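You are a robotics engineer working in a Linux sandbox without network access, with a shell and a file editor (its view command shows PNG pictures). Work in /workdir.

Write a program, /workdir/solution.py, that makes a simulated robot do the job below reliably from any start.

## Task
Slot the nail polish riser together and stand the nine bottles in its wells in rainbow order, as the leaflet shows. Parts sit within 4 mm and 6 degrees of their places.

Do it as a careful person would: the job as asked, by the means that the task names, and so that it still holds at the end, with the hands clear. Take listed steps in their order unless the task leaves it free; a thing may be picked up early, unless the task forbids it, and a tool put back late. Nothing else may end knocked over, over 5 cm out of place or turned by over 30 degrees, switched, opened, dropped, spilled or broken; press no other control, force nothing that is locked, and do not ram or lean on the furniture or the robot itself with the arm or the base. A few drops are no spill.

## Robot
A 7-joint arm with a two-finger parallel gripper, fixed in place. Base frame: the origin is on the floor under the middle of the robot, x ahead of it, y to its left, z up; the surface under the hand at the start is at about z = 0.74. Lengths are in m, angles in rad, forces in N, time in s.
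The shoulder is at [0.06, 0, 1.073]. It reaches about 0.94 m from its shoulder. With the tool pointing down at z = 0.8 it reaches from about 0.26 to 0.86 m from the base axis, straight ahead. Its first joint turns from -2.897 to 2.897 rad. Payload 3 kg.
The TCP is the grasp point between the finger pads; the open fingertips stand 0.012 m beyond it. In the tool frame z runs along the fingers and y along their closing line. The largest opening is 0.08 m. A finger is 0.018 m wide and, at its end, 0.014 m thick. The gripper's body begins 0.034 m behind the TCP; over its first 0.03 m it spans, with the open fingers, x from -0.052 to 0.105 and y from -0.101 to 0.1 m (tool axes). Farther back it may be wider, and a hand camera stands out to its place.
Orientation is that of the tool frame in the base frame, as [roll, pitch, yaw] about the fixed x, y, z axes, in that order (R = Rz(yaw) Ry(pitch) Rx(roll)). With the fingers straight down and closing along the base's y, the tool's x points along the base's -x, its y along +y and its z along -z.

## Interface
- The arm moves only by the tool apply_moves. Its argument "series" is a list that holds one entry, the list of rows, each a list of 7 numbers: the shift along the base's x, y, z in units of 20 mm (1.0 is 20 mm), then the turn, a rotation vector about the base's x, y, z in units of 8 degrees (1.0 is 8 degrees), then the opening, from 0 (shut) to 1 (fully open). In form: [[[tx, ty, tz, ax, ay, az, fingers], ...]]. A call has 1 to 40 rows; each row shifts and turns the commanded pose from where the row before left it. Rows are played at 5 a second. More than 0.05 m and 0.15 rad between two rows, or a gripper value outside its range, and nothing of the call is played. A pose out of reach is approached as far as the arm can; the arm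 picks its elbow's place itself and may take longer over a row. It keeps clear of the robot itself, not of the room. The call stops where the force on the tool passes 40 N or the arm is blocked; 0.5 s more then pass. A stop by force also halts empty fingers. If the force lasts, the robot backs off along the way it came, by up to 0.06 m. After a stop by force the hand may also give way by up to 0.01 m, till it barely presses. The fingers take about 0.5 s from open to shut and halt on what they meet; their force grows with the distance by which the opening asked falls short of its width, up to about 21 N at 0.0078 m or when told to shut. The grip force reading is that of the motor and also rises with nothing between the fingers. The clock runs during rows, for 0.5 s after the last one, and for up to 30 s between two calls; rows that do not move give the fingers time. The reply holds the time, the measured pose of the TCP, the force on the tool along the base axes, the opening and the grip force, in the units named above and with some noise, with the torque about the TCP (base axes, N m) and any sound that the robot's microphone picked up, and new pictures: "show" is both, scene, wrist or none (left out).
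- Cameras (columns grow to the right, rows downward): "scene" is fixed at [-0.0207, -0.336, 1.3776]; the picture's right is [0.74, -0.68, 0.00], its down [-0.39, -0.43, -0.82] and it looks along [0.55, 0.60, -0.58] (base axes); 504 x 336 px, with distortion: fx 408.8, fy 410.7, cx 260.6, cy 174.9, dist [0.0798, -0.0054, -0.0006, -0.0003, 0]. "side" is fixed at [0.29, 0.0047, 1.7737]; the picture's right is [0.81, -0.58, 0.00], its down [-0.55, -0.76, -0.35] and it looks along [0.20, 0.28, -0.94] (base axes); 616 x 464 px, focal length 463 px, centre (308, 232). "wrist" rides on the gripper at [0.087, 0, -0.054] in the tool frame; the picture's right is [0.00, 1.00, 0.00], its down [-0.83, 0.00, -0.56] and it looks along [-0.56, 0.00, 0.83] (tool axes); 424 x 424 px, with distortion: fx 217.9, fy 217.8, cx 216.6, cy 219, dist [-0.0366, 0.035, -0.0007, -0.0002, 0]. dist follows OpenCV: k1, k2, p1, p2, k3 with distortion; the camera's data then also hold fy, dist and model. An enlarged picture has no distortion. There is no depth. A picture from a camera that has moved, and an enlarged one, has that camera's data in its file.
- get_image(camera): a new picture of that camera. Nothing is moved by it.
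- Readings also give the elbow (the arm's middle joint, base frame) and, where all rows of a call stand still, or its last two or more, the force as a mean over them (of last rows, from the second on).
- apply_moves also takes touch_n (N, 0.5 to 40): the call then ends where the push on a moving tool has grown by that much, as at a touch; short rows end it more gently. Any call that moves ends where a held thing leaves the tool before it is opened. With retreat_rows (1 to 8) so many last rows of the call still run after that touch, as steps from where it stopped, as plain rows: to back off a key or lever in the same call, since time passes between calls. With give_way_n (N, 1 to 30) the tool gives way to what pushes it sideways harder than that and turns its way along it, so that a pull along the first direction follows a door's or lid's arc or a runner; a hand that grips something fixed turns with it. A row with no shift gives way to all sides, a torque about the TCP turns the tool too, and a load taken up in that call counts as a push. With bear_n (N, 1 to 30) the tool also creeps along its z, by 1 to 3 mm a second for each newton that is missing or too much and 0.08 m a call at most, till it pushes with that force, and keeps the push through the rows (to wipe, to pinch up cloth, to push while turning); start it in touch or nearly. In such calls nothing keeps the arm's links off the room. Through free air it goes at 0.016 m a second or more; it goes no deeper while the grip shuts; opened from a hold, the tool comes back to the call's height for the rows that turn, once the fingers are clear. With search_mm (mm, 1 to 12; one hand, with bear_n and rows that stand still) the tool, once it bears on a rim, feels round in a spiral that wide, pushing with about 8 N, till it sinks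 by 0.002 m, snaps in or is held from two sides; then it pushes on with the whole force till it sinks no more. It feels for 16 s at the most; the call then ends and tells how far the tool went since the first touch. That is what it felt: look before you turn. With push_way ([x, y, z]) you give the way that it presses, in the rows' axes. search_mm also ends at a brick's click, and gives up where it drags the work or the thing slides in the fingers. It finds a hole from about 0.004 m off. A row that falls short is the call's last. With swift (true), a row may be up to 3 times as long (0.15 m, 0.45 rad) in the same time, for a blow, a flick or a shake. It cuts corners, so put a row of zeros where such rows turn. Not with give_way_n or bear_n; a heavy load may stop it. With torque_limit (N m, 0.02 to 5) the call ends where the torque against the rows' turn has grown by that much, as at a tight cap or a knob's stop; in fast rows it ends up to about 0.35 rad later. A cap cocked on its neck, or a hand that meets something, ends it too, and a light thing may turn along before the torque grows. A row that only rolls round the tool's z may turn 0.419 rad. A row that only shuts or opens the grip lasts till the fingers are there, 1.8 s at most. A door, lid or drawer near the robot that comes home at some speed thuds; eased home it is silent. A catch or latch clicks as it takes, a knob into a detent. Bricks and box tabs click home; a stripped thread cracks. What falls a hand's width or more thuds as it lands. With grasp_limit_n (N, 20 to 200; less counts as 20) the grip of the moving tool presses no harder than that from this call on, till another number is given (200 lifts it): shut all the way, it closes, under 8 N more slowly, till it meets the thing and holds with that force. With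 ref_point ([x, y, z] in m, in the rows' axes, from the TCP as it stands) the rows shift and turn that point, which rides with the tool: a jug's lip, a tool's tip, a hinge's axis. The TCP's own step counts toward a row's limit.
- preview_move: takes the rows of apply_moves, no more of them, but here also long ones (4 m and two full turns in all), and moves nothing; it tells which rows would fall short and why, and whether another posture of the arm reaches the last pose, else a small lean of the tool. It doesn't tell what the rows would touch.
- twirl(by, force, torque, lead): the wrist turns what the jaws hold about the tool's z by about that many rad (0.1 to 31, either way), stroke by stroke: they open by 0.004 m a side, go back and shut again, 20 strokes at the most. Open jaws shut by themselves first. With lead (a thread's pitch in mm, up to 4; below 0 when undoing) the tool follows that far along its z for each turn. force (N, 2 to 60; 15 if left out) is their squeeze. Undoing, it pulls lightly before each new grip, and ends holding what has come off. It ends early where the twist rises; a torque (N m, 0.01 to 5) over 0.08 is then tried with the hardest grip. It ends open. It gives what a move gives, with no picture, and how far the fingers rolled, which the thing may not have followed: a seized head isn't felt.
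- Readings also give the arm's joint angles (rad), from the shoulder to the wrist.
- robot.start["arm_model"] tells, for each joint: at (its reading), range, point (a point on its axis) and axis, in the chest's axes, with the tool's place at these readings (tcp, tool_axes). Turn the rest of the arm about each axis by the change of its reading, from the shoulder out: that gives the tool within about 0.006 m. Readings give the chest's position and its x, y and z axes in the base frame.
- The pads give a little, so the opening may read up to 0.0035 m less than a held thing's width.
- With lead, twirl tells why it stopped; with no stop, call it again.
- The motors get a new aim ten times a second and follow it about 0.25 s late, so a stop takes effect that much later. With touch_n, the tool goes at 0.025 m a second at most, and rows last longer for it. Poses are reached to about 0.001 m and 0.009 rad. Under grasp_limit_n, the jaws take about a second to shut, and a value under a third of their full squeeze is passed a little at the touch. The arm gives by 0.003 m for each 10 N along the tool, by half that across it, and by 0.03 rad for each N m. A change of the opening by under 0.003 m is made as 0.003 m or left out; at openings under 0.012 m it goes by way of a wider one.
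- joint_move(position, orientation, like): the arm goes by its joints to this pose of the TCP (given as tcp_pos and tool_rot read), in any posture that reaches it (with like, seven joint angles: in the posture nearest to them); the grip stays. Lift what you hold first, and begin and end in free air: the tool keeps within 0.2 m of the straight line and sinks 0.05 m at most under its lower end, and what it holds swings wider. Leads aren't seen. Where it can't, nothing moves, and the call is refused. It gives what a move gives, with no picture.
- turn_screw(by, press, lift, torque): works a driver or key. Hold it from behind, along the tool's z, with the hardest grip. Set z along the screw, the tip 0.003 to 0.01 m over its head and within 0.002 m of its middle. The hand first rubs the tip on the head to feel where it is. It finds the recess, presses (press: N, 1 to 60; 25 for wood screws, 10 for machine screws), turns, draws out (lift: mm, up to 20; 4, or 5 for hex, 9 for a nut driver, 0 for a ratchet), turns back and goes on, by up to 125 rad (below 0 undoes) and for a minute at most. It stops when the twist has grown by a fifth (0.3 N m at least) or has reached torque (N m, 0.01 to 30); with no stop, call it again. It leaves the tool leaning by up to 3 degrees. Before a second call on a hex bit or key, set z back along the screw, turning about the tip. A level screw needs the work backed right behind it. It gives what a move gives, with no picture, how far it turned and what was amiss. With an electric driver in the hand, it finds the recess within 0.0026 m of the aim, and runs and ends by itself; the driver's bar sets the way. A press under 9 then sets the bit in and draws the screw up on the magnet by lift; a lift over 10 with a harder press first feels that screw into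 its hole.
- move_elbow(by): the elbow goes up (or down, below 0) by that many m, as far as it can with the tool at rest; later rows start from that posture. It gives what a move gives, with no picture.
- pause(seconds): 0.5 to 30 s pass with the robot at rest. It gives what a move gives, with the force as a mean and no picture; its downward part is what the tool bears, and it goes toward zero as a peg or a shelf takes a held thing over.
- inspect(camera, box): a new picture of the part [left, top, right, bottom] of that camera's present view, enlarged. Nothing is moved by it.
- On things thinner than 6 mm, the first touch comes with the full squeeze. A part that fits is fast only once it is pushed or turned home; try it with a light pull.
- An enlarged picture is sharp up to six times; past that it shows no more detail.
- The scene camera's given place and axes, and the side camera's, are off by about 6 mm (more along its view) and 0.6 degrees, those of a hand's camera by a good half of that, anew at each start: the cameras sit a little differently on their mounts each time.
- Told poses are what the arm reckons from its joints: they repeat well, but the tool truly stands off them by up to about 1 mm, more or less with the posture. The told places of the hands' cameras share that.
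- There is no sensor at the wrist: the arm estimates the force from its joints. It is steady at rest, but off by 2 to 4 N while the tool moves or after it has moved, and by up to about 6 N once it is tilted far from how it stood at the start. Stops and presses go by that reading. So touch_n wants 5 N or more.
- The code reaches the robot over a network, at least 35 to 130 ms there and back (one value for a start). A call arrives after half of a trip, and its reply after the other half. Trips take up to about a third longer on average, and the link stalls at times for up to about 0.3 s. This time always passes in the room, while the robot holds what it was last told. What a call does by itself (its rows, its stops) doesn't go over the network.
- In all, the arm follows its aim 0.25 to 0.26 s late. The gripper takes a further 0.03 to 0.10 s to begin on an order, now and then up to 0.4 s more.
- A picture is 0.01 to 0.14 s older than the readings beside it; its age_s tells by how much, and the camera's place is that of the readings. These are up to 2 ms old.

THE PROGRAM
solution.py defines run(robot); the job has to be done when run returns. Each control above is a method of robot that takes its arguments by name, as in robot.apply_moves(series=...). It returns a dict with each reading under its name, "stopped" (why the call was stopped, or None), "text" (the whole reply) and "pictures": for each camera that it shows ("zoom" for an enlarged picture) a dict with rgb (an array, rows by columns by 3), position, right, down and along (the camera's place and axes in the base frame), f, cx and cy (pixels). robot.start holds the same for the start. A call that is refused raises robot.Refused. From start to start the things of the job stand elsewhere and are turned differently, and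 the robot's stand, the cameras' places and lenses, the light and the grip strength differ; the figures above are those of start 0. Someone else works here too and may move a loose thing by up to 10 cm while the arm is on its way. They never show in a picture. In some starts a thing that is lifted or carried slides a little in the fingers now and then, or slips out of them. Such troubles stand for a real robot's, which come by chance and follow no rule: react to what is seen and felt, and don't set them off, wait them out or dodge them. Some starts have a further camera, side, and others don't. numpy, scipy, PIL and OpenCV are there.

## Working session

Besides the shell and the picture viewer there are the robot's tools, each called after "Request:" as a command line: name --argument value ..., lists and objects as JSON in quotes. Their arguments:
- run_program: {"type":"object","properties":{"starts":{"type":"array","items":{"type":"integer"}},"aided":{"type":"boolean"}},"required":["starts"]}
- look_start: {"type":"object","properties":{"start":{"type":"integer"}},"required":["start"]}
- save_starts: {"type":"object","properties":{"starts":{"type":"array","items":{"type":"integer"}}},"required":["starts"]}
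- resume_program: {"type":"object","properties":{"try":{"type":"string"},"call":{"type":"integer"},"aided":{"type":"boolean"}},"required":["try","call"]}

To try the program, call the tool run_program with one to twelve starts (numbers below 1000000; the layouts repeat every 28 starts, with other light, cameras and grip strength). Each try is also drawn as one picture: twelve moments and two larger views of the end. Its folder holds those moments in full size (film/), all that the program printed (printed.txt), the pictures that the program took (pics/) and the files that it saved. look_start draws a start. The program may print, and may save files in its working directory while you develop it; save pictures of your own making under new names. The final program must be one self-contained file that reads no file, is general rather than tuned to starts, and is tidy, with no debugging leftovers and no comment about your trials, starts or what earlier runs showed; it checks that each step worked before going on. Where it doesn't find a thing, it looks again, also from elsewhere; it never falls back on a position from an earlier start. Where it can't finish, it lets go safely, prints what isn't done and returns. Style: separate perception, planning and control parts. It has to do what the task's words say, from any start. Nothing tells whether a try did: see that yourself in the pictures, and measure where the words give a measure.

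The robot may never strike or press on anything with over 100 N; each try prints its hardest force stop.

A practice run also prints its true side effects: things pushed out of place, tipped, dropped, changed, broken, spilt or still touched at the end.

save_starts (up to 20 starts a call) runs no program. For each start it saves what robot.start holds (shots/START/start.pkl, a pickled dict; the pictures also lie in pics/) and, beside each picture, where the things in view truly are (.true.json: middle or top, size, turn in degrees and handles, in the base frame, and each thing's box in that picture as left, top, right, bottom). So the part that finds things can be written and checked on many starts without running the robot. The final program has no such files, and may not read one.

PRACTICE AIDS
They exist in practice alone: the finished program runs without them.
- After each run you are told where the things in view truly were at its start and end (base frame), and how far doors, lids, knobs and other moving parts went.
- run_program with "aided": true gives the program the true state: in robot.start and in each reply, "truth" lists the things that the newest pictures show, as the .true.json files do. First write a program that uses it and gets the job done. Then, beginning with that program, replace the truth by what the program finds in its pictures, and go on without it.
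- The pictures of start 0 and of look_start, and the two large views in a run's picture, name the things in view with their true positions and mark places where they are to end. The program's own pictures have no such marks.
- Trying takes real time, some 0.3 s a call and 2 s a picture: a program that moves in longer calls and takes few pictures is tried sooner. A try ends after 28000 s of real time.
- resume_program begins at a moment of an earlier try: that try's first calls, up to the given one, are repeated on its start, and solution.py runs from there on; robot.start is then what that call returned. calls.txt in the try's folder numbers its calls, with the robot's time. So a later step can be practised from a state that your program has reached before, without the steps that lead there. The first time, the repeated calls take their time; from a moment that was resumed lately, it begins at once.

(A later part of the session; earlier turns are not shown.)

```bash
cd /workdir; cat src/20_views.py src/25_fit.py
```

```text
# ======================================================================================
# Perception
# ======================================================================================

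def ramp(values, low, high):
    """0 at `low`, 1 at `high`, linear between and level beyond."""
    return np.clip((values - low) / (high - low), 0, 1).astype(np.float32)


def sample(image, pixels, outside=0.0):
    """The image's values at these (column, row) positions, interpolated."""
    flat = np.asarray(pixels, np.float32).reshape(-1, 2)
    padded = np.zeros((-(-len(flat) // 1024) * 1024 + 1024, 2), np.float32)
    padded[:len(flat)] = flat
    values = cv2.remap(image, padded.reshape(-1, 1024, 2), None, cv2.INTER_LINEAR,
                       borderMode=cv2.BORDER_CONSTANT, borderValue=(outside,) * 4)
    return values.reshape(len(padded), -1)[:len(flat)].reshape(pixels.shape[:-1] + image.shape[2:])


@dataclass
class Camera:
    """What has been learnt of a camera: its true place against its told one, and how the grey felt looks to it."""
    mount: np.ndarray = field(default_factory=pose_of)
    grey: np.ndarray = field(default_factory=lambda: np.full(3, 110, np.float32))


class View:
    """A picture with its camera, and with the hand and its load where the camera rides on the hand."""

    def __init__(self, picture, camera=None, tool=None, opening=0.08, load=None):
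        rgb = np.asarray(picture["rgb"])
        self.f, self.centre = picture["f"], np.array([picture["cx"], picture["cy"]])
        self.size = np.array(rgb.shape[1::-1])
        if picture.get("dist") is not None:
            lens = np.array([[self.f, 0, self.centre[0]], [0, picture.get("fy", self.f), self.centre[1]], [0, 0, 1]])
            pinhole = np.array([[self.f, 0, self.centre[0]], [0, self.f, self.centre[1]], [0, 0, 1]])
            rgb = cv2.undistort(rgb, lens, np.asarray(picture["dist"], float), None, pinhole)
        self.rgb = rgb
        self.image = cv2.GaussianBlur(rgb.astype(np.float32), (0, 0), 0.6)
        self.told = frame_of(picture["position"], picture["right"], picture["down"], picture["along"])
        self.camera, self.tool = camera or Camera(), tool
        self.free = np.ones(rgb.shape[:2], np.float32)
        self.clear = self.free
        if tool is not None:
            hand = hand_solids(round(opening / MM))
            self.free = 1 - self.cover([moved(tool, solid.corners) for solid in hand[:7]], 2 * MM)
            carried = [] if load is None else [moved(load.pose, solid.corners) for solid in load.shape.solids]
            self.clear = self.free * (1 - self.cover(carried, 2 * MM))
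        self.cache = {}

    @property
    def pose(self):
        return self.told @ self.camera.mount

    @property
    def eye(self):
        return self.pose[:3, 3]

    def project(self, points):
        """Pixel positions of points; those behind the camera come out far off the picture."""
        local = moved(inverse(self.pose), points)
        pixels = self.f * local[..., :2] / np.maximum(local[..., 2:], 1e-3) + self.centre
        return np.where(local[..., 2:] > 1e-3, np.clip(pixels, -2e4, 2e4), -2e4)

    def cover(self, hulls, margin):
        """A mask of the pixels that convex bodies with these corners take up."""
        mask = np.zeros(self.rgb.shape[:2], np.uint8)
        for corners in hulls:
            grown = corners + margin * unit(corners - corners.mean(0))
            if (moved(inverse(self.pose), grown)[:, 2] > 2e-3).all():
                cv2.fillConvexPoly(mask, cv2.convexHull(np.round(self.project(grown)).astype(np.int32)), 1)
        return mask.astype(np.float32)


class Grid:
    """A level raster over part of the table, for pictures redrawn as seen from straight above."""

    def __init__(self, frame, xs, ys, cell):
        self.frame, self.cell = frame, cell
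        self.xs, self.ys = np.arange(*xs, cell), np.arange(*ys, cell)

    def points(self, z):
        xs, ys = np.meshgrid(self.xs, self.ys)
        points = moved(self.frame, np.stack([xs, ys, np.zeros_like(xs)], -1))
        points[..., 2] = z
        return points

    def redraw(self, view, image, z):
        """The image on the level z, and a mask of the cells that it shows with the raster's area behind them."""
        pixels = view.project(self.points(z))
        eye, stretch = moved(inverse(self.frame), view.eye), (view.eye[2] - TABLE_Z) / max(view.eye[2] - z, MM)
        within = [np.abs(e + (ticks - e) * stretch - ticks.mean()) <= np.ptp(ticks) / 2
                  for e, ticks in zip(eye, (self.xs, self.ys))]
        shown = (sample(view.clear, pixels) > 0.99) & np.outer(within[1], within[0])
        return sample(image, pixels), shown.astype(np.float32)

    def blend(self, views, image_of, z):
        """The mean of the views' images on the level z, and a mask of the cells that any of them shows."""
        images, masks = zip(*(self.redraw(view, image_of(view), z) for view in views))
        count = sum(masks)
        return sum(image * mask for image, mask in zip(images, masks)) / np.maximum(count, 1), np.minimum(count, 1)

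    def pose(self, row, column, z, yaw):
        pose = self.frame @ flat_pose(self.xs[column], self.ys[row], 0, yaw)
        pose[2, 3] = z
        return pose

    def gather(self, image, offsets, yaw):
        """For each cell, the image at these offsets from it, turned by `yaw`: one layer for each offset."""
        steps = np.round(moved(flat_pose(0, 0, 0, yaw), offsets)[:, :2] / self.cell).astype(int)
        pad = np.abs(steps).max()
        padded = np.pad(image, pad)
        height, width = image.shape
        return [padded[pad + dy:pad + dy + height, pad + dx:pad + dx + width] for dx, dy in steps]


DIRECTIONS = 8


def edge_distances(view):
    """For each of several directions, every pixel's distance from an edge of the picture that faces that way."""
    if "edges" not in view.cache:
        smooth = cv2.GaussianBlur(view.image, (0, 0), 0.8)
        gain = 160 / (cv2.GaussianBlur(smooth.mean(-1), (0, 0), 3) + 40)
        slopes = np.stack([cv2.Sobel(smooth, cv2.CV_32F, *order) * gain[..., None] for order in ((1, 0), (0, 1))])
        channel = (slopes ** 2).sum(0).argmax(-1)
        dx, dy = np.take_along_axis(slopes, channel[None, ..., None], -1)[..., 0]
        edges = cv2.Canny(dx.astype(np.int16), dy.astype(np.int16), 20, 36, L2gradient=True) > 0
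        facing = np.arctan2(dy, dx)
        layers = []
        for direction in np.arange(DIRECTIONS) * np.pi / DIRECTIONS:
            chosen = edges & (np.cos(2 * (facing - direction)) > np.cos(2 * np.pi / DIRECTIONS))
            layers.append(cv2.distanceTransform((~chosen).astype(np.uint8), cv2.DIST_L2, 3))
        view.cache["edges"] = np.minimum(np.stack(layers), 255).astype(np.uint8)
    return view.cache["edges"]


def in_sight(view, points, things, margin):
    """Which points no thing hides from the view."""
    seen = np.ones(len(points), bool)
    for thing in things if len(points) else ():
        rays, offset = unit(points - view.eye), thing.middle - view.eye
        if np.linalg.norm(np.cross(rays, offset), axis=1).min() < thing.shape.radius + 2 * MM:
            back = inverse(thing.pose)
            for solid in thing.shape.solids:
                seen &= ~solid.blocks(moved(back, view.eye), moved(back, points), margin)
    return seen


class Outline:
    """The samples of a thing's edges that a view should show, with their places and normals in the picture."""

    def __init__(self, view, thing, others, held=False):
        edges, rotation = thing.shape.edges, thing.pose[:3, :3]
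        points = moved(thing.pose, edges[:, POINT])
        toward = (view.eye - points) @ rotation
        face, flank = ((edges[:, side] * toward).sum(1) > 0 for side in (FACE, FLANK))
        keep = (face != flank) | (face & flank & (edges[:, CREASE] > 0))
        self.possible = max(keep.sum(), 1)
        pixels = view.project(points)
        keep &= (sample(view.free if held else view.clear, pixels) > 0.99)
        keep &= ((pixels > 4) & (pixels < view.size - 5)).all(1)
        keep[keep] = in_sight(view, points[keep], [thing], -0.7 * MM) & in_sight(view, points[keep], others, 1 * MM)
        edges, points, self.pixels = edges[keep], points[keep], pixels[keep]
        self.view, self.local, self.bright = view, edges[:, POINT], edges[:, BRIGHT] > 0
        self.scale = view.f / np.linalg.norm(points - view.eye, axis=1)
        self.tangents = unit(view.project(points + 1e-4 * edges[:, TANGENT] @ rotation.T) - self.pixels)
        self.normals = self.tangents[:, ::-1] * (1, -1)
        onto_face = edges[:, FACE] * (edges[:, FACE] * edges[:, FLANK]).sum(1, keepdims=True) - edges[:, FLANK]
        side = ((view.project(points + 1e-4 * onto_face @ rotation.T) - self.pixels) * self.normals).sum(1)
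        self.normals *= np.where(side < 0, -1, 1)[:, None]
        self.slack = 0.6 + 0.3 * MM * self.scale

    def __len__(self):
        return len(self.local)

    def nearness(self, poses, blur):
        """For each pose of the thing, how many of the samples then lie near a like edge of the picture."""
        stride = max(1, len(self) // 120)
        local = self.local[::stride]
        pixels = np.round(self.view.project(local @ poses[:, :3, :3].transpose(0, 2, 1) + poses[:, None, :3, 3]))
        columns, rows = np.moveaxis(np.clip(pixels, 0, self.view.size - 1).astype(int), -1, 0)
        facing = np.round(yaw_of(self.normals[::stride].T) / np.pi * DIRECTIONS).astype(int) % DIRECTIONS
        gaps = edge_distances(self.view)[facing, rows, columns]
        return np.maximum(0, 1 - gaps / (1.5 + blur * self.scale[::stride])).sum(1) * stride

    def measure(self):
        """Finds the steps in the picture across each sample: how far off they lie and how distinct they are."""
        offsets = np.arange(-9, 10) * np.maximum(self.slack, 1)[:, None] * 0.7
        along = np.array([-1.4, 0, 1.4])[:, None, None, None] * self.tangents[:, None]
        profiles = sample(self.view.image, self.pixels[:, None] + offsets[..., None] * self.normals[:, None] + along)
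        profiles = profiles.mean(0)
        slopes = gaussian_filter1d(profiles, 1.0, axis=1, order=1) / 0.7
        strength = np.sqrt((slopes ** 2).mean(-1)) * 160 / (profiles.mean((1, 2))[:, None] + 40)
        strength *= ~self.bright[:, None] | (slopes.sum(-1) > 0)
        before, at, after = strength[:, :-2], strength[:, 1:-1], strength[:, 2:]
        peak = (at > before) & (at >= after)
        between = 0.5 * (after - before) / np.maximum(2 * at - before - after, 1e-6)
        self.steps = offsets[:, 1:-1] + peak * between * (offsets[:, 1:2] - offsets[:, :1])
        self.strength = peak * at
        return self

    def misses(self, pose, tolerance):
        """With the thing at `pose`: each sample's way to its best step (in units of its slack), and its weight."""
        shifts = self.shifts(pose)
        gaps = (self.steps - shifts[:, None]) / self.slack[:, None]
        weights = ramp(self.strength, 1.2, 4) * np.exp(-0.5 * (gaps / tolerance) ** 2)
        best = (weights * np.minimum(self.strength, 25) ** 0.5).argmax(1)[:, None]
        return np.take_along_axis(gaps, best, 1)[:, 0], np.take_along_axis(weights, best, 1)[:, 0]

    def shifts(self, pose):
        return ((self.view.project(moved(pose, self.local)) - self.pixels) * self.normals).sum(1)


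@dataclass
class Fit:
    """A pose fitted to pictures. `match`: the share of its edges that they bear out; `shown`: the share in sight."""
    pose: np.ndarray
    match: float
    shown: float


def outlines_of(thing, views, others, held=False):
    others = [other for other in others if other.name != thing.name]
    return [outline for view in views if len(outline := Outline(view, thing, others, held)) >= 8]


def settle(unknowns, outlines, pose_for, tolerances):
    """Least squares over the unknowns, each with a prior of 0 +- 1, that bring the outlines onto their steps."""
    def shifts(values):
        pose = pose_for(values)
        return np.concatenate([outline.shifts(pose) / outline.slack for outline in outlines])

    here = shifts(unknowns)
    rates = np.column_stack([(shifts(unknowns + 1e-3 * step) - here) / 1e-3 for step in np.eye(len(unknowns))])
    for tolerance in tolerances:
        pose = pose_for(unknowns)
        gaps, weights = np.hstack([outline.misses(pose, tolerance) for outline in outlines])
        weighted = rates.T * weights / 2
        unknowns = unknowns + np.linalg.solve(weighted @ rates + np.eye(len(unknowns)), weighted @ gaps - unknowns)
    return unknowns


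def fit(thing, views, others, spread, frame=None, held=False):
    """Fits a thing to the views' edges. `spread`: its doubt along (mm) and about (degrees) the axes of `frame`."""
    frame = thing.pose @ pose_of(thing.shape.middle) if frame is None else frame
    spread = np.asarray(spread, float) * np.repeat([MM, DEG], 3)
    relative = inverse(frame) @ thing.pose

    def pose_for(values):
        steps = np.atleast_2d(values) * spread
        poses = np.tile(np.eye(4), (len(steps), 1, 1))
        poses[:, :3, :3], poses[:, :3, 3] = Rotation.from_rotvec(steps[:, 3:]).as_matrix(), steps[:, :3]
        return (frame @ poses @ relative).reshape(np.shape(values)[:-1] + (4, 4))

    random = np.random.default_rng(0)
    sway = np.linalg.norm(spread[:3]) + thing.shape.radius * np.linalg.norm(spread[3:])
    best, swarm, width = np.zeros(6), np.zeros((1, 6)), 1.0
    while width * sway > 1 * MM:
        outlines = outlines_of(thing.at(pose_for(best)), views, others, held)
        if not outlines:
            return Fit(thing.pose, 0.0, 0.0)
        count = 1500 if width == 1 else 500
        swarm = np.vstack([swarm, swarm[random.integers(len(swarm), size=count)] + width * random.normal(size=(count, 6))])
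        scores = sum(outline.nearness(pose_for(swarm), 0.3 * width * sway) for outline in outlines)
        scores = scores / sum(map(len, outlines)) - 0.003 * (swarm ** 2).sum(1)
        swarm = swarm[np.argsort(-scores)[:25]]
        best, width = swarm[0], width * 0.55
    for tolerances in ((2.0, 1.5, 1.5, 1.0), (1.0, 0.8, 0.8)):
        outlines = [outline.measure() for outline in outlines_of(thing.at(pose_for(best)), views, others, held)]
        if not outlines:
            return Fit(thing.pose, 0.0, 0.0)
        best = settle(best, outlines, pose_for, tolerances)
    match = np.concatenate([outline.misses(pose_for(best), 1.0)[1] for outline in outlines]).mean()
    return Fit(pose_for(best), match, max(len(outline) / outline.possible for outline in outlines))


def calibrate(thing, views, others):
    """The camera's true place on the hand against its told one, from views of one thing taken from all sides."""
    seen = [fit(thing, [view], others, (6, 6, 4, 1.5, 1.5, 2)) for view in views]
    pairs = [(view, one) for view, one in zip(views, seen) if one.match > 0.55 and one.shown > 0.5]
    if len(pairs) < 4:
        return None
    outlines = [outlines_of(thing.at(one.pose), [view], others)[0].measure() for view, one in pairs]
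    aims = [outline.misses(one.pose, 0.8) for outline, (_, one) in zip(outlines, pairs)]
    spread = np.array([4 * MM] * 3 + [0.4 * DEG] * 3 + [10 * MM] * 3 + [3 * DEG] * 3)

    def residuals(values):
        mount, change = (pose_of(*part) for part in (values * spread).reshape(2, 2, 3))
        rows = [values]
        for outline, (gaps, weights) in zip(outlines, aims):
            view = outline.view
            pose = view.pose @ inverse(view.told @ mount) @ thing.pose @ change
            rows.append((outline.shifts(pose) / outline.slack - gaps) * np.sqrt(weights / 2))
        return np.concatenate(rows)

    result = least_squares(residuals, np.zeros(12), loss="soft_l1")
    if np.sqrt(np.mean(result.fun[12:] ** 2)) > 0.8:
        return None
    return pose_of(*(result.x[:6] * spread[:6]).reshape(2, 3))
```

```bash
cd /workdir; cat src/30_find.py src/35_world.py
```

```text
# Against the grey felt: each polish's hue, how far a hue may differ from it (degrees), and its chroma.
PAINTS = {"red": (0, 15, 0.4), "orange": (19, 11, 0.55), "yellow": (48, 11, 0.55), "green": (118, 40, 0.2),
          "teal": (181, 25, 0.25), "blue": (231, 22, 0.36), "purple": (275, 24, 0.28), "pink": (329, 19, 0.28)}


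def warmth(image):
    """How much redder than blue each pixel is: high for wood, near zero for felt."""
    return (image[..., 0] - image[..., 2]) / (image.sum(-1) + 30)


def tint(view, name):
    """How far each pixel looks like a polish, "white" plastic, a white "ridge" or a "hollow" in wood: 0 to 1."""
    def surroundings(image, operation, span):
        size = int(span * view.f / (view.eye[2] - TABLE_Z)) | 1
        return np.maximum(cv2.morphologyEx(image, operation, np.ones((size, size), np.uint8)), 0.01)

    if name not in view.cache:
        hue, saturation, value = cv2.split(cv2.cvtColor(view.image / view.camera.grey, cv2.COLOR_RGB2HSV))
        chroma = saturation * value
        woody = ramp(np.abs(hue - 33), 30, 15) * ramp(saturation, 0.08, 0.18)
        if name == "white":
            likeness = ramp(value, 1.05, 1.35) * ramp(chroma, 0.32, 0.22) * (1 - woody)
        elif name == "ridge":
            likeness = tint(view, "white") * ramp(value / surroundings(value, cv2.MORPH_OPEN, 20 * MM), 1.1, 1.3)
        elif name == "hollow":
            likeness = woody * ramp(value / surroundings(value, cv2.MORPH_CLOSE, 45 * MM), 0.86, 0.68)
        elif name == "black":
            likeness = ramp(value, 0.78, 0.52) * ramp(chroma, 0.18, 0.11)
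        else:
            middle, width, vivid = PAINTS[name]
            likeness = ramp(np.abs((hue - middle + 180) % 360 - 180), width, 0.55 * width)
            likeness *= ramp(chroma, 0.6 * vivid, vivid)
        view.cache[name] = likeness
    return view.cache[name]


def find_felt(views):
    """The felt board, as the grey rectangle with wood around it: its pose, +y away from the robot, and a score."""
    grid = Grid(np.eye(4), (-0.8, 1.5), (-1.4, 1.4), 10 * MM)
    warm, shown = grid.blend(views, lambda view: cv2.GaussianBlur(warmth(view.image), (0, 0), 1.0), TABLE_Z + 4 * MM)
    rim = FELT.edges[::2]
    inner, outer = rim[:, POINT] - 15 * MM * rim[:, FLANK], rim[:, POINT] + 15 * MM * rim[:, FLANK]
    near = np.linalg.norm(grid.points(0)[..., :2], axis=-1) < 1.0
    best = (-1, None)
    for yaw in np.arange(0, 180, 1.5) * DEG:
        layers = zip(*(grid.gather(image, offsets, yaw) for image in (warm, shown) for offsets in (inner, outer)))
        score = near * sum(np.clip((wood - felt) / 0.06, -1, 1) * a * b for felt, wood, a, b in layers) / len(rim)
        if score.max() > best[0]:
            best = (score.max(), grid.pose(*np.unravel_index(score.argmax(), score.shape), TABLE_Z, yaw))
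    score, pose = best
    return (pose if pose[:2, 1] @ pose[:2, 3] > 0 else pose @ flat_pose(0, 0, 0, np.pi)), score


def felt_grey(views, felt):
    """The felt's colour in these views: that of its pixels which are neither wood nor polish."""
    grid = Grid(felt, (-0.42, 0.42), (-0.15, 0.15), 5 * MM)
    colours = np.vstack([image[shown > 0] for image, shown in (grid.redraw(v, v.image, FELT_Z) for v in views)])
    warm = warmth(colours)
    return np.median(colours[np.abs(warm - np.percentile(warm, 30)) < 0.01], axis=0).astype(np.float32)


def table_grid(felt, cell=3 * MM):
    return Grid(felt, TABLE_X, TABLE_Y, cell)


def find_cloth(views, felt):
    """The cloth, as a block round the red area that is too large for a bottle; None if there is none."""
    grid = table_grid(felt, 6 * MM)
    red = grid.blend(views, lambda view: tint(view, "red"), TABLE_Z + 30 * MM)[0] > 0.4
    red = cv2.morphologyEx(cv2.dilate(red.astype(np.uint8), None), cv2.MORPH_OPEN, np.ones((12, 12), np.uint8))
    rows, columns = np.nonzero(red)
    if not len(rows):
        return None
    xs, ys = (ticks[[found.min(), found.max()]] / MM for ticks, found in ((grid.xs, columns), (grid.ys, rows)))
    return Thing("cloth", Shape([box(xs, ys, (0, 70), 12)]), felt)


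@dataclass
class Pattern:
    """How a part that rests in a certain way is spotted: a tint, and points (mm) with and without it."""
    tint: str
    marked: list
    plain: list
    rest: np.ndarray = field(default_factory=pose_of)
    turn: float = np.pi


def spots(xs, ys, zs):
    return list(itertools.product(xs, ys, zs))


def panel_patterns():
    tops = [(y + dy, z + dz) for y, z in zip(STEP_Y / MM, TREAD_Z / MM) for dy, dz in ((-17, 0), (-3, 15), (3, 15), (17, 0))]
    upright = Pattern("ridge", [(0, y, z) for y, z in tops], [(x, y, z) for x in (-13, 13) for y, z in tops],
                      pose_of(UP * HOLDER_FLOOR), 2 * np.pi)
    inside = [(y, z - 5) for y, z in tops] + [(y, 5) for y in range(-70, 71, 20)] + [(70, 30), (70, 55)]
    outside = [(y, z + 7) for y, z in tops] + [(y, -7) for y in range(-70, 71, 20)] + [(82, 20), (82, 60), (-82, 12)]
    return [upright] + [Pattern("white", [(4 * side, y, z) for y, z in inside], [(4 * side, y, z) for y, z in outside],
                                pose_of(UP * 4 * MM, (0, -side * np.pi / 2, 0)), 2 * np.pi) for side in (-1, 1)]


PATTERNS = {
    BASE: [Pattern("hollow", spots((-105, 105), range(-66, 67, 22), [16]),
                   spots((-116, -93, 93, 116), range(-66, 67, 33), [16]) + spots((-105, 105), (-82, 82), [16]))],
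    SHELF: [Pattern("hollow", spots((-68, -52, -8, 8, 52, 68), (-8, 8), [16]) + spots((-105, 105), (-4, 0, 4), [16]),
                    spots((-88, -30, 30, 88), (-14, 0, 14), [16]) + spots((-105, 105), (-16, 16), [16]))],
    PANEL: panel_patterns(),
}


def scan(views, grid, pattern, level, count, taken=()):
    """The poses on this level, outside the things `taken`, at which the pattern shows best; with their scores."""
    points = moved(pattern.rest, np.array(pattern.marked + pattern.plain) * MM)
    weights = np.repeat([1 / len(pattern.marked), -1 / len(pattern.plain)], [len(pattern.marked), len(pattern.plain)])
    heights = np.round(points[:, 2], 3)
    layers = {z: grid.blend(views, lambda view: tint(view, pattern.tint), level + z)[0] for z in set(heights)}
    yaws = np.arange(0, pattern.turn, 3 * DEG)
    scores = np.array([sum(float(weight) * layer for z, image in layers.items() for weight, layer in
                           zip(weights[heights == z], grid.gather(image, points[heights == z], yaw))) for yaw in yaws])
    best, found = scores.max(0), []
    promising = best > 0.15
    best[promising] *= room_at(grid.points(level + heights.mean())[promising], taken) > 9 * MM
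    for _ in range(count):
        row, column = np.unravel_index(best.argmax(), best.shape)
        found.append((best[row, column], grid.pose(row, column, level, yaws[scores[:, row, column].argmax()]) @ pattern.rest))
        cv2.circle(best, (int(column), int(row)), int(20 * MM / grid.cell), -1, -1)
    return [(score, pose) for score, pose in found if score > 0.15]


def overlaps(thing, others):
    """Whether the thing would take up room that another one has."""
    return any(gap_between(thing, other) < -3.5 * MM for other in others if other.name != thing.name)


def find_parts(shape, views, felt, others, count, levels=(FELT_Z - 2 * MM,)):
    """The poses of up to `count` parts of this shape that aren't among the other things."""
    def is_new(pose, things):
        return not any(thing.shape is shape and distance(thing.pose, pose) < 15 * MM for thing in things)

    candidates, found = [], []
    for pattern, level in itertools.product(PATTERNS[shape], levels):
        for score, pose in scan(views, table_grid(felt), pattern, level, 10):
            if score > 0.5 and is_new(pose, others):
                result = fit(Thing("part", shape, pose), views, others, (3, 3, 4, 3, 3, 3))
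                if result.match > shape.match and result.shown > 0.3:
                    candidates.append((score * result.match, result.pose))
    for _, pose in sorted(candidates, key=lambda candidate: -candidate[0]):
        part = Thing("part %d" % len(found), shape, pose)
        if len(found) < count and is_new(pose, others + found) and not overlaps(part, others + found):
            found.append(part)
    return [part.pose for part in found]


def holder_under(panels):
    """The pose of the holder, if these two panels stand in it; else None."""
    first, second = panels
    offset = inverse(first) @ second
    if np.abs(np.abs(offset[:3, 3]) - (48 * MM, 0, 0)).max() > 10 * MM or max(tilt_of(first), tilt_of(second)) > 8 * DEG:
        return None
    middle = moved(first, (offset[0, 3] / 2, 10 * MM, 0))
    return flat_pose(middle[0], middle[1], FELT_Z, yaw_of(first[:3, 0]))


def bottle_colours(bottle, views, others):
    """How well the views show the bottle's polish where its body would be, and white where its cap would be."""
    others = [other for other in others if other.name != bottle.name]
    seen = []
    for name, local, screens in ((bottle.name, BODY_POINTS, [CAP]), ("white", CAP_POINTS, [CAP_DOT, BOTTLE.solids[0]])):
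        points, values = moved(bottle.pose, local), [[0.3]]
        for view in views:
            eye, pixels = moved(inverse(bottle.pose), view.eye), view.project(points)
            clear = (sample(view.clear, pixels) > 0.99) & in_sight(view, points, others, 1 * MM)
            for screen in screens:
                clear &= ~screen.blocks(eye, local, 1 * MM)
            values.append(sample(tint(view, name), pixels[clear]))
        seen.append(np.concatenate(values).mean())
    return seen


def bottle_attitudes(middle, level):
    """The ways a bottle can lean or lie with the middle of its body over this point."""
    for tilt, out in itertools.product(np.array([20, 42, 65, 90]) * DEG, spokes(24)):
        axis = out * np.sin(tilt) + UP * np.cos(tilt)
        foot = middle - 18 * MM * axis
        yield axis_pose((foot[0], foot[1], level + BOTTLE_RADIUS * np.sin(tilt)), axis)


def bottle_credit(bottle, match, views, others):
    """How sure it is that this bottle is where a fit with this match has put it."""
    body, cap = bottle_colours(bottle, views, others)
    return match * ramp(body, 0.15, 0.5) * ramp(cap, 0.3, 0.65)


def find_bottle(colour, views, felt, others, levels=(FELT_Z - 3 * MM,)):
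    """The pose of the bottle of this colour, or None."""
    others = [other for other in others if other.name != colour]
    disc = [(*point[:2], 18) for point in np.vstack([spokes(8) * 11, spokes(4) * 5])]
    pattern = Pattern(colour, disc, [(*point[:2], 18) for point in spokes(12) * 34], turn=DEG)
    places = [pose for level in levels for _, pose in scan(views, table_grid(felt), pattern, level, 10, others)]
    guesses = itertools.chain([(places, 4)], ((bottle_attitudes(place[:3, 3], place[2, 3]), 9) for place in places[:6]))
    best = (0.45, None)
    for poses, sway in guesses:
        rated = [(np.prod(bottle_colours(Thing(colour, BOTTLE, pose), views, [])), pose) for pose in poses]
        for rating, pose in sorted(rated, key=lambda entry: -entry[0])[:3]:
            if rating > 0.1 and best[0] < 0.6:
                result = fit(Thing(colour, BOTTLE, pose), views, others, (4, 4, 4, sway, sway, 0))
                bottle = Thing(colour, BOTTLE, result.pose)
                credit = bottle_credit(bottle, result.match, views, others)
                if credit > best[0] and not overlaps(bottle, others):
                    best = (credit, result.pose)
        if best[0] >= 0.6:
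            break
    return best[1]


@dataclass(eq=False)
class Place:
    """Where a part belongs, in the frame of the riser's base, and how deep it goes in there."""
    name: str
    shape: Shape
    pose: np.ndarray
    depth: float

    def takes(self, part):
        return part.shape is self.shape and (self.shape is not BOTTLE or part.name == self.name)


def leaflet_places():
    """The places in the leaflet's order: panels, shelves, then the bottles row by row from the top."""
    floor = BOARD - SLOT_DEPTH
    places = [Place(side + " panel", PANEL, pose_of((x, 0, floor)), SLOT_DEPTH)
              for side, x in (("left", -SLOT_X), ("right", SLOT_X))]
    places += [Place(level + " shelf", SHELF, pose_of((0, y, floor + z)), TAB_HEIGHT)
               for level, y, z in zip(("bottom", "middle", "top"), STEP_Y, TREAD_Z)]
    places += [Place(colour, BOTTLE, pose_of((x, y, floor + z + BOARD - WELL_DEPTH)), WELL_DEPTH)
               for row, y, z in zip(RAINBOW, STEP_Y[::-1], TREAD_Z[::-1]) for colour, x in zip(row, WELL_X)]
    return places


PLACES = leaflet_places()


class World:
    """What is believed about the table and everything on it, and how pictures keep that up to date."""

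    def __init__(self, felt):
        self.set_felt(felt)
        self.base = Thing("base", BASE, felt, lost=True)
        self.parts = [Thing("panel %d" % i, PANEL, felt, lost=True) for i in (1, 2)]
        self.parts += [Thing("shelf %d" % i, SHELF, felt, lost=True) for i in (1, 2, 3)]
        self.parts += [Thing(colour, BOTTLE, felt, lost=True) for colour in COLOURS]
        self.clutter = {}
        self.held = None

    def set_felt(self, felt):
        """Sets the felt's pose, and with it the floor of the work and the leaflet that leans behind it."""
        self.felt = felt
        self.floor = [Thing("felt", FELT, felt), Thing("table", Shape([box((-2e3, 2e3), (-2e3, 2e3), (-99, 0), 2e3)]), felt)]
        self.leaflet = Thing("leaflet", Shape([box((-450, 450), (0, 200), (0, 330), 500)]),
                             felt @ pose_of((0, FELT_HALF[1] + 10 * MM, 0), (-25 * DEG, 0, 0)))

    def things(self, without=()):
        """Everything on the table whose place is known, but for what the hand holds."""
        return [thing for thing in [self.base] + self.parts + list(self.clutter.values())
                if not thing.lost and thing is not self.held and thing not in without]

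    def missing(self):
        return [thing for thing in [self.base] + self.parts if thing.lost]

    def occupant(self, place):
        """The part that sits in this place, or None."""
        for part in self.things():
            if place.takes(part):
                shift, turn = mismatch(part.shape, inverse(self.base.pose) @ part.pose, place.pose)
                if shift < 4 * MM and turn < 6 * DEG:
                    return part
        return None

    def riser(self):
        """The base and the parts that sit in their places on it."""
        return [self.base] + [part for part in map(self.occupant, PLACES) if part]

    def loose(self):
        riser = self.riser()
        return [part for part in self.things(without=riser) if part in self.parts]

    def seat(self, place):
        """The pose that a part gets in this place, going by the parts that carry it."""
        nominal = self.base.pose @ place.pose
        if place.shape is SHELF:
            panels = [self.occupant(side) or Thing("", PANEL, self.base.pose @ side.pose) for side in PLACES[:2]]
            left, right = (moved(panel.pose, (0, *(place.pose - PLACES[0].pose)[1:3, 3])) for panel in panels)
            across = unit(right - left)
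            return frame_of((left + right) / 2, across, np.cross(nominal[:3, 2], across), nominal[:3, 2])
        for shelf_place in PLACES[2:5] if place.shape is BOTTLE else ():
            shelf = self.occupant(shelf_place)
            if shelf and shelf_place.pose[1, 3] == place.pose[1, 3]:
                return aligned(SHELF, shelf.pose, nominal) @ inverse(shelf_place.pose) @ place.pose
        return nominal

    def measure(self, part, views, spread):
        """Fits a part near where it is believed to be. Returns whether it is there; None if it is out of sight."""
        others = self.things(without=[part])
        result = fit(part, views, others, spread)
        if result.shown < 0.25:
            return None
        credit = result.match
        if part.shape is BOTTLE:
            credit = bottle_credit(part.at(result.pose), result.match, views, others)
        if credit > part.shape.match:
            part.pose = result.pose
        return credit > part.shape.match

    def measure_riser(self, views, spread):
        """As `measure`, for the base and everything that sits on it, as one."""
        members = self.riser()
        riser = joined("riser", members)
        result = fit(riser, views, self.things(without=members), spread)
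        if result.shown < 0.1:
            return None
        if result.match > riser.shape.match:
            self.carry_along(members, result.pose)
        return result.match > riser.shape.match

    @staticmethod
    def carry_along(members, pose):
        change = pose @ inverse(members[0].pose)
        for member in members:
            member.pose = change @ member.pose

    def review(self, views):
        """Marks as lost whatever these views ought to show, and don't."""
        for thing in [self.base] + self.loose():
            others = self.things(without=[thing])
            near = [view for view in views if view.f / np.linalg.norm(thing.middle - view.eye) > 0.4 / MM]
            outlines = [outline for outline in outlines_of(thing, near, others) if len(outline) > 0.5 * outline.possible]
            if thing.lost or not outlines:
                continue
            near = [outline.view for outline in outlines]
            if thing.shape is BOTTLE:
                there = bottle_colours(thing, near, others)[0] > 0.2 and fit(thing, near, others, (2, 2, 1, 1, 1, 0)).match > 0.4
            else:
                there = fit(thing, near, others, (2, 2, 1, 1, 1, 1)).match > thing.shape.match - 0.1
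            if not there and (thing is not self.base or not self.measure_riser(near, (3, 3, 1, 1, 1, 2))):
                thing.lost = True

    def recheck(self, views):
        """Measures every part anew in these views, and marks as lost those that are no longer there."""
        if not self.base.lost and self.measure_riser(views, (4, 4, 1, 1, 1, 2)) is False:
            self.base.lost = True
        for part in self.things(without=self.riser()[1:] if self.base.lost else ()):
            if part in self.parts and self.measure(part, views, (3, 3, 2, 2, 2, 2)) is False:
                part.lost = True

    def find_base(self, views):
        """Looks for the base, bare or with what had been fitted to it."""
        members = self.riser()
        others = self.things(without=members)
        if len(members) == 1:
            poses = find_parts(BASE, views, self.felt, others, 1)
        else:
            riser = joined("riser", members)
            shifts = itertools.product(np.arange(-100, 101, 40) * MM, repeat=2)
            fits = [fit(riser.at(shifted(riser.pose, (*shift, 0))), views, others, (15, 15, 2, 1, 1, 8)) for shift in shifts]
            best = max(fits, key=lambda result: result.match * (result.shown > 0.3))
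            poses = [best.pose] if best.match > 0.6 else []
        for pose in poses:
            away = flat_pose(0, 0, 0, yaw_of(pose[:3, 3]) - np.pi / 2)
            self.carry_along(members, aligned(BASE, pose, away) if len(members) == 1 else pose)
            self.base.lost = False

    def find(self, views, thorough=False):
        """Looks for the lost things in these views; if `thorough`, also on top of the riser."""
        if self.base.lost:
            self.find_base(views)
        levels = [FELT_Z - 2 * MM] + [FELT_Z + z for z in (BOARD, *(TREAD_Z + 22 * MM)) if thorough]
        for shape in (SHELF, PANEL):
            wanted = [part for part in self.missing() if part.shape is shape]
            others = self.things(without=self.clutter.values())
            poses = find_parts(shape, views, self.felt, others, len(wanted), levels) if wanted else []
            for part, pose in zip(wanted, poses):
                part.pose, part.lost = pose, False
            if shape is PANEL and len(poses) == 2 and (holder := holder_under(poses)) is not None:
                self.clutter["holder"] = Thing("holder", HOLDER, holder)
        for bottle in self.missing():
            pose = find_bottle(bottle.name, views, self.felt, self.things(), levels) if bottle.shape is BOTTLE else None
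            if pose is not None:
                bottle.pose, bottle.lost = pose, False
```

```bash
cd /workdir; cat src/40_reach.py src/45_plan.py src/60_control.py
```

```text
# ======================================================================================
# Planning
# ======================================================================================

class Reach:
    """The arm's kinematics with the elbow up, to tell which poses it reaches with room to spare."""

    def __init__(self, start):
        model = start["arm_model"]
        chest = frame_of(start["chest position"], *start["chest axes"])
        self.at = np.array(model["at"])
        self.points = moved(chest, model["point"])
        self.axes = unit(model["axis"]) @ chest[:3, :3].T
        self.tool = chest @ frame_of(model["tcp"], *model["tool_axes"])
        self.low, self.high = np.array(model["range"]).T
        self.low += (0.2, 0.15, 0.3, 0.55, 0.3, 0.15, 0.08)
        self.high -= (0.2, 0.15, 0.3, 0.08, 0.3, 0.2, 0.08)

    def forward(self, joints):
        """For each row of joint angles: the tool's pose, and every joint's place and axis."""
        chain = np.tile(np.eye(4), (len(joints), 1, 1))
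        points, axes = [], []
        for point, axis, angles in zip(self.points, self.axes, (joints - self.at).T):
            points.append(chain[:, :3, :3] @ point + chain[:, :3, 3])
            axes.append(chain[:, :3, :3] @ axis)
            step = np.tile(np.eye(4), (len(joints), 1, 1))
            step[:, :3, :3] = Rotation.from_rotvec(np.outer(angles, axis)).as_matrix()
            step[:, :3, 3] = point - step[:, :3, :3] @ point
            chain = chain @ step
        return chain @ self.tool, np.stack(points, 1), np.stack(axes, 1)

    def solve(self, poses):
        """For each pose: the least spare joint travel (below zero if out of reach), and the joints' places."""
        poses = np.array(poses)
        bearings = np.arctan2(poses[:, 1, 3], poses[:, 0, 3])
        joints = np.tile([0, 0.3, 0, 1.9, 0, 1.1, 0.0], (len(poses), 1))
        joints[:, 0] = bearings
        joints[:, 6] = bearings - np.array([tool_angles(pose)[0] for pose in poses])
        damping = np.diag([3e-4, 3e-4, 6e-3, 3e-4, 6e-4, 3e-4, 3e-4])
        for _ in range(30):
            tools, points, axes = self.forward(joints)
            turns = Rotation.from_matrix(poses[:, :3, :3] @ tools[:, :3, :3].transpose(0, 2, 1)).as_rotvec()
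            errors = np.hstack([poses[:, :3, 3] - tools[:, :3, 3], 0.3 * turns])
            if np.abs(errors).max() < 1 * MM:
                break
            rates = np.concatenate([np.cross(axes, tools[:, None, :3, 3] - points), 0.3 * axes], -1)
            steps = np.linalg.solve(rates @ rates.transpose(0, 2, 1) + damping, rates @ errors[..., None])
            joints += np.clip(steps[..., 0], -0.35, 0.35)
        spare = np.minimum(joints - self.low, self.high - joints).min(1)
        spare = np.minimum(spare, 4 * (np.linalg.norm(points[:, 4, :2], axis=1) - 0.25))    # wrist from the body
        return np.where(np.abs(errors).max(1) < 3 * MM, spare, -1.0), points


HOVER = 80 * MM                     # the hand looks at a part, or at its place, from this far above it
ROOMY = 12 * MM                     # more clearance than this is no better


class Space:
    """Tells how far the hand, the arm and a load stay from the given things and from the surroundings."""

    def __init__(self, world, things):
        self.world = world
        self.points = np.vstack([moved(thing.pose, thing.shape.skin) for thing in things] + [np.zeros((0, 3))])

    def near(self, point, radius):
        return self.points[(np.abs(self.points - point) < radius).all(1)]

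    def hand(self, tool, opening):
        solids = hand_solids(round(opening / MM))
        corners = moved(tool, np.vstack([solid.corners for solid in solids]))
        if room_at(corners, self.world.floor).min() < 0.9 * MM:
            return -1.0
        local = moved(inverse(tool), self.points)
        local = local[(np.abs(local[:, :2]) < 0.14).all(1) & (local[:, 2] < 0.045)]
        gaps = [solid.gap(local).min(initial=np.inf) for solid in solids]
        return min(*gaps, room_at(corners, [self.world.leaflet]).min() - 8 * MM)

    def forearm(self, joints):
        along = np.linspace(joints[3], joints[4], 6)
        gaps = [np.linalg.norm(self.near(point, 0.1) - point, axis=1).min(initial=np.inf) for point in along]
        return min(*gaps, room_at(along, self.world.floor + [self.world.leaflet]).min()) - 75 * MM

    def load(self, part):
        return min(room_at(self.near(part.middle, part.shape.radius + 30 * MM), [part]).min(initial=np.inf),
                   room_at(moved(part.pose, part.shape.corners), [self.world.leaflet]).min())


@dataclass(eq=False)
class Grip:
    """A way to hold a part: the hand's pose in the part's frame, the width between the pads, and a cost."""
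    pose: np.ndarray
    width: float
    cost: float


def grips_of(shape):
    if shape is PANEL:
        return [Grip(tool_pose((0, y * MM, z * MM), heading * DEG, pitch * DEG), 8 * MM, cost + abs(pitch) / 30)
                for y, z, heading, cost in ((36, 74, 90, 0), (50, 78, 90, 0.5), (36, 74, -90, 2))
                for pitch in (0, -15, 15, -30, 30)]
    if shape is SHELF:
        return [Grip(tool_pose((x * MM, 0, BOARD + abs(pitch) / 15 * MM), 0, pitch * DEG), 46 * MM,
                     (x / 45) ** 2 + abs(pitch) / 30)
                for x in (0, -20, 20, -40, 40, -60, 60, -85, 85) for pitch in (0, -12, 12, -24, 24, -36, 36)]
    steep = [Grip(tool_pose((0, 0, 68 * MM), 0, pitch * DEG), 17.5 * MM, abs(pitch) / 30) for pitch in (0, -10, 10, -22, 22)]
    slanted = [Grip(tool_pose((np.sign(pitch) * 3 * MM, 0, 65 * MM), 0, pitch * DEG), 17.5 * MM, 1)
               for pitch in (-35, 35, -42, 42, -50, 50, -58, 58, -66, 66)]
    return steep + slanted + [Grip(tool_pose((0, 0, 22 * MM), 0, pitch * DEG), 30 * MM, 3) for pitch in (-90, 90)]


GRIPS = {shape: grips_of(shape) for shape in (PANEL, SHELF, BOTTLE)}


@dataclass
class Stance:
    """The hand at a part: the part's pose, the hand's pose, how far the fingers open there, and a cost."""
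    part: np.ndarray
    tool: np.ndarray
    opening: float
    cost: float


def best_stance(reach, space, poses, grip, margins):
    """Of the part's (cost, pose) pairs, the one at which the hand has this grip most easily; None if it can't."""
    options = []
    for cost, pose in poses:
        tool = pose @ grip.pose
        lean = np.arccos(np.clip(-tool[2, 2], -1, 1))
        if lean < 68 * DEG and abs(tool[2, 1]) < 0.2:
            options.append((cost + lean / (60 * DEG) + 5 * abs(tool[2, 1]), pose, tool))
    if not options:
        return None
    spare, joints = reach.solve([shifted(tool, UP * lift) for lift in (0, HOVER) for _, _, tool in options])
    spare = spare.reshape(2, -1).min(0)
    costs = np.array([option[0] for option in options]) + 2 * ramp(spare, 0.25, 0)
    best = None
    for i in [i for i in np.argsort(costs) if spare[i] > 0][:60]:
        if best and costs[i] >= best.cost:
            break
        _, pose, tool = options[i]
        rooms = [min(space.hand(tool, grip.width + 2 * margin), margin + 4 * MM) for margin in margins]
        opening = grip.width + 2 * margins[np.argmax(rooms)]
        room = min(max(rooms), space.forearm(joints[i]))
        if room > 1.5 * MM:
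            room = min(room, *(space.hand(shifted(tool, UP * lift), opening) for lift in (15 * MM, 35 * MM, 60 * MM)))
        cost = costs[i] + 3 * ramp(room, min(ROOMY, max(margins) + 4 * MM), 0) ** 2
        if room > 1.5 * MM and (best is None or cost < best.cost):
            best = Stance(pose, tool, opening, cost)
    return best


def spun(shape, poses):
    """The (cost, pose) pairs with all their twins; a twin costs the more, the farther it is turned."""
    turning = 0.3 * (shape is BOTTLE)
    return [(cost + turning * (1 - twin[0, 0]), pose @ twin) for cost, pose in poses for twin in twins(shape)]


def pick_stance(reach, space, part, grip):
    pose = part.pose
    if part.shape is BOTTLE:
        heading = yaw_of(pose[:3, 2] if tilt_of(pose) > 5 * DEG else pose[:3, 3])
        pose = aligned(BOTTLE, pose, flat_pose(0, 0, 0, heading))
    return best_stance(reach, space, spun(part.shape, [(0, pose)]), grip, np.array([8, 6, 4, 2.5]) * MM)


def put_stance(reach, space, shape, goals, grip):
    return best_stance(reach, space, spun(shape, goals), grip, [4 * MM])


@dataclass
class Move:
    """A part's way, in one grip, from where it is to its place or else to a free spot."""
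    part: Thing
    grip: Grip
    pick: Stance
    put: Stance
    cost: float
    place: Place = None


def plan_move(reach, part, goals, space, shunned=()):
    """The easiest move of the part to one of the (cost, pose) goals, or None. A `shunned` grip costs more."""
    lifted = [space.load(part.at(shifted(part.pose, UP * lift))) for lift in (0, 10 * MM, 25 * MM, 50 * MM)]
    if min(lifted) < min(lifted[0], 0) - 2.5 * MM:
        return None
    best = None
    costs = {grip: grip.cost + shunned.count((part.name, grip)) for grip in GRIPS[part.shape]}
    for grip, cost in sorted(costs.items(), key=lambda entry: entry[1]):
        limit = best.cost if best else np.inf
        pick = pick_stance(reach, space, part, grip) if cost < limit else None
        put = put_stance(reach, space, part.shape, goals, grip) if pick and cost + pick.cost < limit else None
        if put and cost + pick.cost + put.cost < limit:
            best = Move(part, grip, pick, put, cost + pick.cost + put.cost)
    return best


def free_spots(world, part, lying=False, away_from=None):
    """(cost, pose) pairs at which the part can be set down on the felt or the table, well clear of all else."""
    if part.shape is BOTTLE and lying:
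        rests = [pose_of(UP * BOTTLE_RADIUS, (0, 0, yaw)) @ pose_of((-30 * MM, 0, 0), (0, np.pi / 2, 0))
                 for yaw in np.arange(8) * np.pi / 4]
    else:
        rests = [flat_pose(0, 0, 0, yaw) for yaw in np.arange(1 if part.shape is BOTTLE else 4) * np.pi / 4]
    grid = Grid(world.felt, (-0.44, 0.44), (-0.34, 0.14), 20 * MM)
    spots = grid.points(0).reshape(-1, 3)
    radii = np.linalg.norm(spots[:, :2], axis=1)
    spots = spots[(radii > 0.38) & (radii < 0.74)]
    if away_from is not None:
        spots = spots[np.linalg.norm((spots - away_from.middle)[:, :2], axis=1) > 0.17]
    places = []
    for rest in rests:
        turned = flat_pose(0, 0, 0, yaw_of(world.felt[:3, 0])) @ rest
        outline = spots[:, None] + moved(turned, part.shape.skin[::len(part.shape.skin) // 40]) * (1, 1, 0)
        inset = (FELT_HALF - np.abs(moved(inverse(world.felt), outline)[..., :2])).min(-1)
        on_felt, on_table = inset.min(1) > 12 * MM, inset.max(1) < -12 * MM
        room = room_at(outline + UP * (FELT_Z + 8 * MM), world.things(without=[part])).min(1)
        room = np.minimum(room, room_at(outline + UP * (FELT_Z + 8 * MM), [world.base]).min(1) - 35 * MM)
        room = np.minimum(room, moved(inverse(world.felt), outline)[..., 1].min(1) - TABLE_Y[0])
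        for i in np.flatnonzero((on_felt | on_table) & (room > 30 * MM)):
            pose = shifted(turned, spots[i] + UP * (FELT_Z if on_felt[i] else TABLE_Z))
            places.append((2 * ramp(room[i], 0.09, 0.03) + 2 * distance(pose, part.pose) + 0.3 * on_table[i], pose))
    chosen = []
    for cost, pose in sorted(places, key=lambda place: place[0]):
        if len(chosen) < 16 and all(distance(pose, other) > 50 * MM or pose[:3, 0] @ other[:3, 0] < 0.9
                                    or pose[:3, 2] @ other[:3, 2] < 0.9 for _, other in chosen):
            chosen.append((cost, pose))
    return chosen


class Planner:
    """Chooses what to move next, from what the world model holds."""

    def __init__(self, reach, world):
        self.reach, self.world = reach, world
        self.shunned = []

    def space(self, *without):
        return Space(self.world, self.world.things(without=without))

    def open_places(self):
        """The empty places of the leaflet's first step that isn't done."""
        for step in (PLACES[:2], PLACES[2:3], PLACES[3:4], PLACES[4:5], PLACES[5:8], PLACES[8:11], PLACES[11:]):
            if places := [place for place in step if not self.world.occupant(place)]:
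                return places
        return []

    def next_move(self):
        """The next move of the job, a move that makes it possible, or None."""
        tasks = [(part, place) for place in self.open_places() for part in self.world.loose() if place.takes(part)]
        move = self.out_of_the_way() if len(self.world.riser()) == 1 else None
        if move is None:
            moves = [self.into_place(part, place, self.space(part)) for part, place in tasks]
            move = min(filter(None, moves), key=lambda move: move.cost, default=None)
        for part, place in tasks:
            move = move or self.regrip(part, place, self.space(part)) or self.unblock(part, place)
        return move

    def into_place(self, part, place, space):
        move = plan_move(self.reach, part, [(0, self.world.seat(place))], space, self.shunned)
        if move:
            move.place = place
        return move

    def set_aside(self, part, space, away_from=None):
        return plan_move(self.reach, part, free_spots(self.world, part, away_from=away_from), space, self.shunned)

    def regrip(self, part, place, space):
        """A move to a free spot from which the part can go on; a bottle may have to be laid another way first."""
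        onward = self.space(part)
        spots = [spot for spot in free_spots(self.world, part) if self.into_place(part.at(spot[1]), place, onward)]
        move = plan_move(self.reach, part, spots, space, self.shunned)
        if move is None and part.shape is BOTTLE:
            turned = [spot for spot in free_spots(self.world, part, lying=True)
                      if plan_move(self.reach, part.at(spot[1]), spots[:4], onward)]
            move = plan_move(self.reach, part, turned, space, self.shunned)
        return move

    def unblock(self, part, place):
        """A move that takes away a loose part which keeps the hand from this one."""
        loose = [other for other in self.world.loose() if other is not part]
        bare = self.space(part, *loose)
        wish = self.into_place(part, place, bare) or self.regrip(part, place, bare)
        if wish is None:
            return None

        def room(other):
            space = Space(self.world, [other])
            return min(space.hand(wish.pick.tool, wish.pick.opening), space.hand(wish.put.tool, wish.put.opening),
                       space.load(part.at(shifted(part.pose, UP * 20 * MM))), space.load(part.at(wish.put.part)))

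        for other in sorted(loose, key=room):
            move = self.set_aside(other, self.space(other), part) if room(other) < 40 * MM else None
            if move:
                return move
        return None

    def out_of_the_way(self):
        """A move for a part that would be hard to get at once the riser stands beside it, or None."""
        world = self.world
        for part in world.loose():
            if part.shape is PANEL or gap_between(part, world.base) > 0.1:
                continue
            before = PLACES[:4] if part.shape is SHELF else [place for place in PLACES if place.name != part.name]
            riser = [world.base] + [Thing(place.name, place.shape, world.base.pose @ place.pose) for place in before]
            space = Space(world, riser)
            stances = ((grip, pick_stance(self.reach, space, part, grip)) for grip in GRIPS[part.shape])
            if not any(stance and grip.cost + stance.cost < 3 for grip, stance in stances):
                move = self.set_aside(part, self.space(part))
                if move:
                    return move
        return None


def poses_between(a, b, stride, swing):
    """Poses from after `a` to `b`, at most `stride` and about `swing` apart, turning within the wrist's range."""
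    start, end = tool_angles(a), tool_angles(b)
    count = int(max(1, np.ceil(distance(a, b) / stride), np.ceil(np.abs(end - start).sum() / swing)))
    return [tool_pose(a[:3, 3] + t * (b[:3, 3] - a[:3, 3]), *(start + t * (end - start)))
            for t in np.arange(1, count + 1) / count]


def plan_path(reach, world, start, end, opening, hold=None):
    """Waypoints that lead up, across and down to `end`, as low as is safe; None if no height will do."""
    space = Space(world, world.things())

    def is_free(poses):
        spare, joints = reach.solve(poses)
        return spare.min() > -0.05 and all(
            min(space.hand(shifted(pose, -UP * 15 * MM), opening), space.forearm(links)) > 8 * MM
            and (hold is None or space.load(world.held.at(shifted(pose @ hold, -UP * 15 * MM))) > 8 * MM)
            for pose, links in zip(poses, joints))

    middle = (start[:3, 3] + end[:3, 3]) / 2
    heading = (tool_angles(start)[0] + tool_angles(end)[0]) / 2
    detour = tool_pose((*unit(middle[:2]) * 0.52, 0), heading)
    for corners in ([start, end], [start, detour, end]):
        for height in np.arange(max(start[2, 3], end[2, 3]), 1.25, 20 * MM):
            level = [shifted(pose, UP * (height - pose[2, 3])) for pose in corners]
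            if all(is_free(poses_between(a, b, 30 * MM, 0.2)) for a, b in zip(level, level[1:])):
                return level + [end]
    return None


def plan_view(reach, world, camera, target, away, heading, pitch):
    """A pose of the hand near this heading and pitch from which its camera has `target` in the middle, this far away."""
    options = sorted(itertools.product((0, -30, 30, -60, 60), (0, -10, 10, -20, 20, -32, 32)),
                     key=lambda change: abs(change[0]) / 2 + abs(change[1]))
    poses = []
    for turn, lean in options:
        pose = tool_pose((0, 0, 0), heading + turn * DEG, pitch + lean * DEG)
        poses.append(shifted(pose, target - moved(pose @ camera, UP * away)))
    spare, joints = reach.solve(poses)
    space = Space(world, world.things())
    for pose, travel, links in zip(poses, spare, joints):
        if travel > 0.05 and pose[2, 3] > TABLE_Z + 0.2 and min(space.hand(pose, 0.08), space.forearm(links)) > 40 * MM:
            return pose
    return None


# ======================================================================================
# Control
# ======================================================================================

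class Arm:
    """Moves the hand, works the fingers and takes pictures."""

    def __init__(self, robot):
        self.robot = robot
        self.note(robot.start)
        self.aim = self.pose
        self.opening = 0.08
        picture = robot.start["pictures"]["wrist"]
        self.camera = inverse(self.pose) @ View(picture).told
        self.frame_size = np.array(picture["rgb"].shape[1::-1])
        self.lens = picture["f"], np.array([picture["cx"], picture["cy"]])
        self.mount = np.eye(4)

    def note(self, reply):
        self.pose = pose_of(reply["tcp_pos"], Rotation.from_euler("xyz", reply["tool_rot"]).as_rotvec())
        self.width = reply["width"]
        self.joints = np.array(reply["joint angles"])

    def play(self, poses, **options):
        """Runs through these poses, one to a row. Returns why the arm stopped early, or None."""
        for first in range(0, len(poses), 40):
            rows = []
            for pose in poses[first:first + 40]:
                shift = (pose[:3, 3] - self.aim[:3, 3]) / (20 * MM)
                turn = turn_of(pose[:3, :3] @ self.aim[:3, :3].T) / (8 * DEG)
                rows.append([*map(float, shift), *map(float, turn), float(self.opening / 0.08)])
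                self.aim = pose
            reply = self.robot.apply_moves(series=[rows], **options)
            self.note(reply)
            if reply["stopped"] or distance(self.pose, self.aim) > 6 * MM:
                self.aim = self.pose
                return reply["stopped"] or "fell short"
        return None

    def follow(self, waypoints, stride=40 * MM, **options):
        """Goes through the waypoints in straight lines and comes to rest at the last."""
        poses = [self.aim]
        for waypoint in waypoints:
            poses += poses_between(poses[-1], waypoint, stride, 0.13)
        return self.play(poses[1:] + poses[-1:], **options)

    def set_fingers(self, opening):
        self.opening = opening
        self.play([self.aim] * 3)

    def look(self, zoom=1.0, toward=None, load=None):
        """A picture from the hand's camera, enlarged about the point `toward` as far as its frame allows."""
        f, middle = self.lens
        if toward is not None:
            local = moved(inverse(self.pose @ self.camera), toward)
            middle = middle + f * local[:2] / local[2]
        half = self.frame_size / 2 / zoom
        middle = np.clip(middle, half, self.frame_size - half)
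        corners = [float(v) for v in (*(middle - half), *(middle + half))]
        picture = self.robot.inspect(camera="wrist", box=corners)["pictures"]["zoom"]
        tool = View(picture).told @ inverse(self.camera)
        return View(picture, self.mount, tool, self.width, load and load(tool))
```

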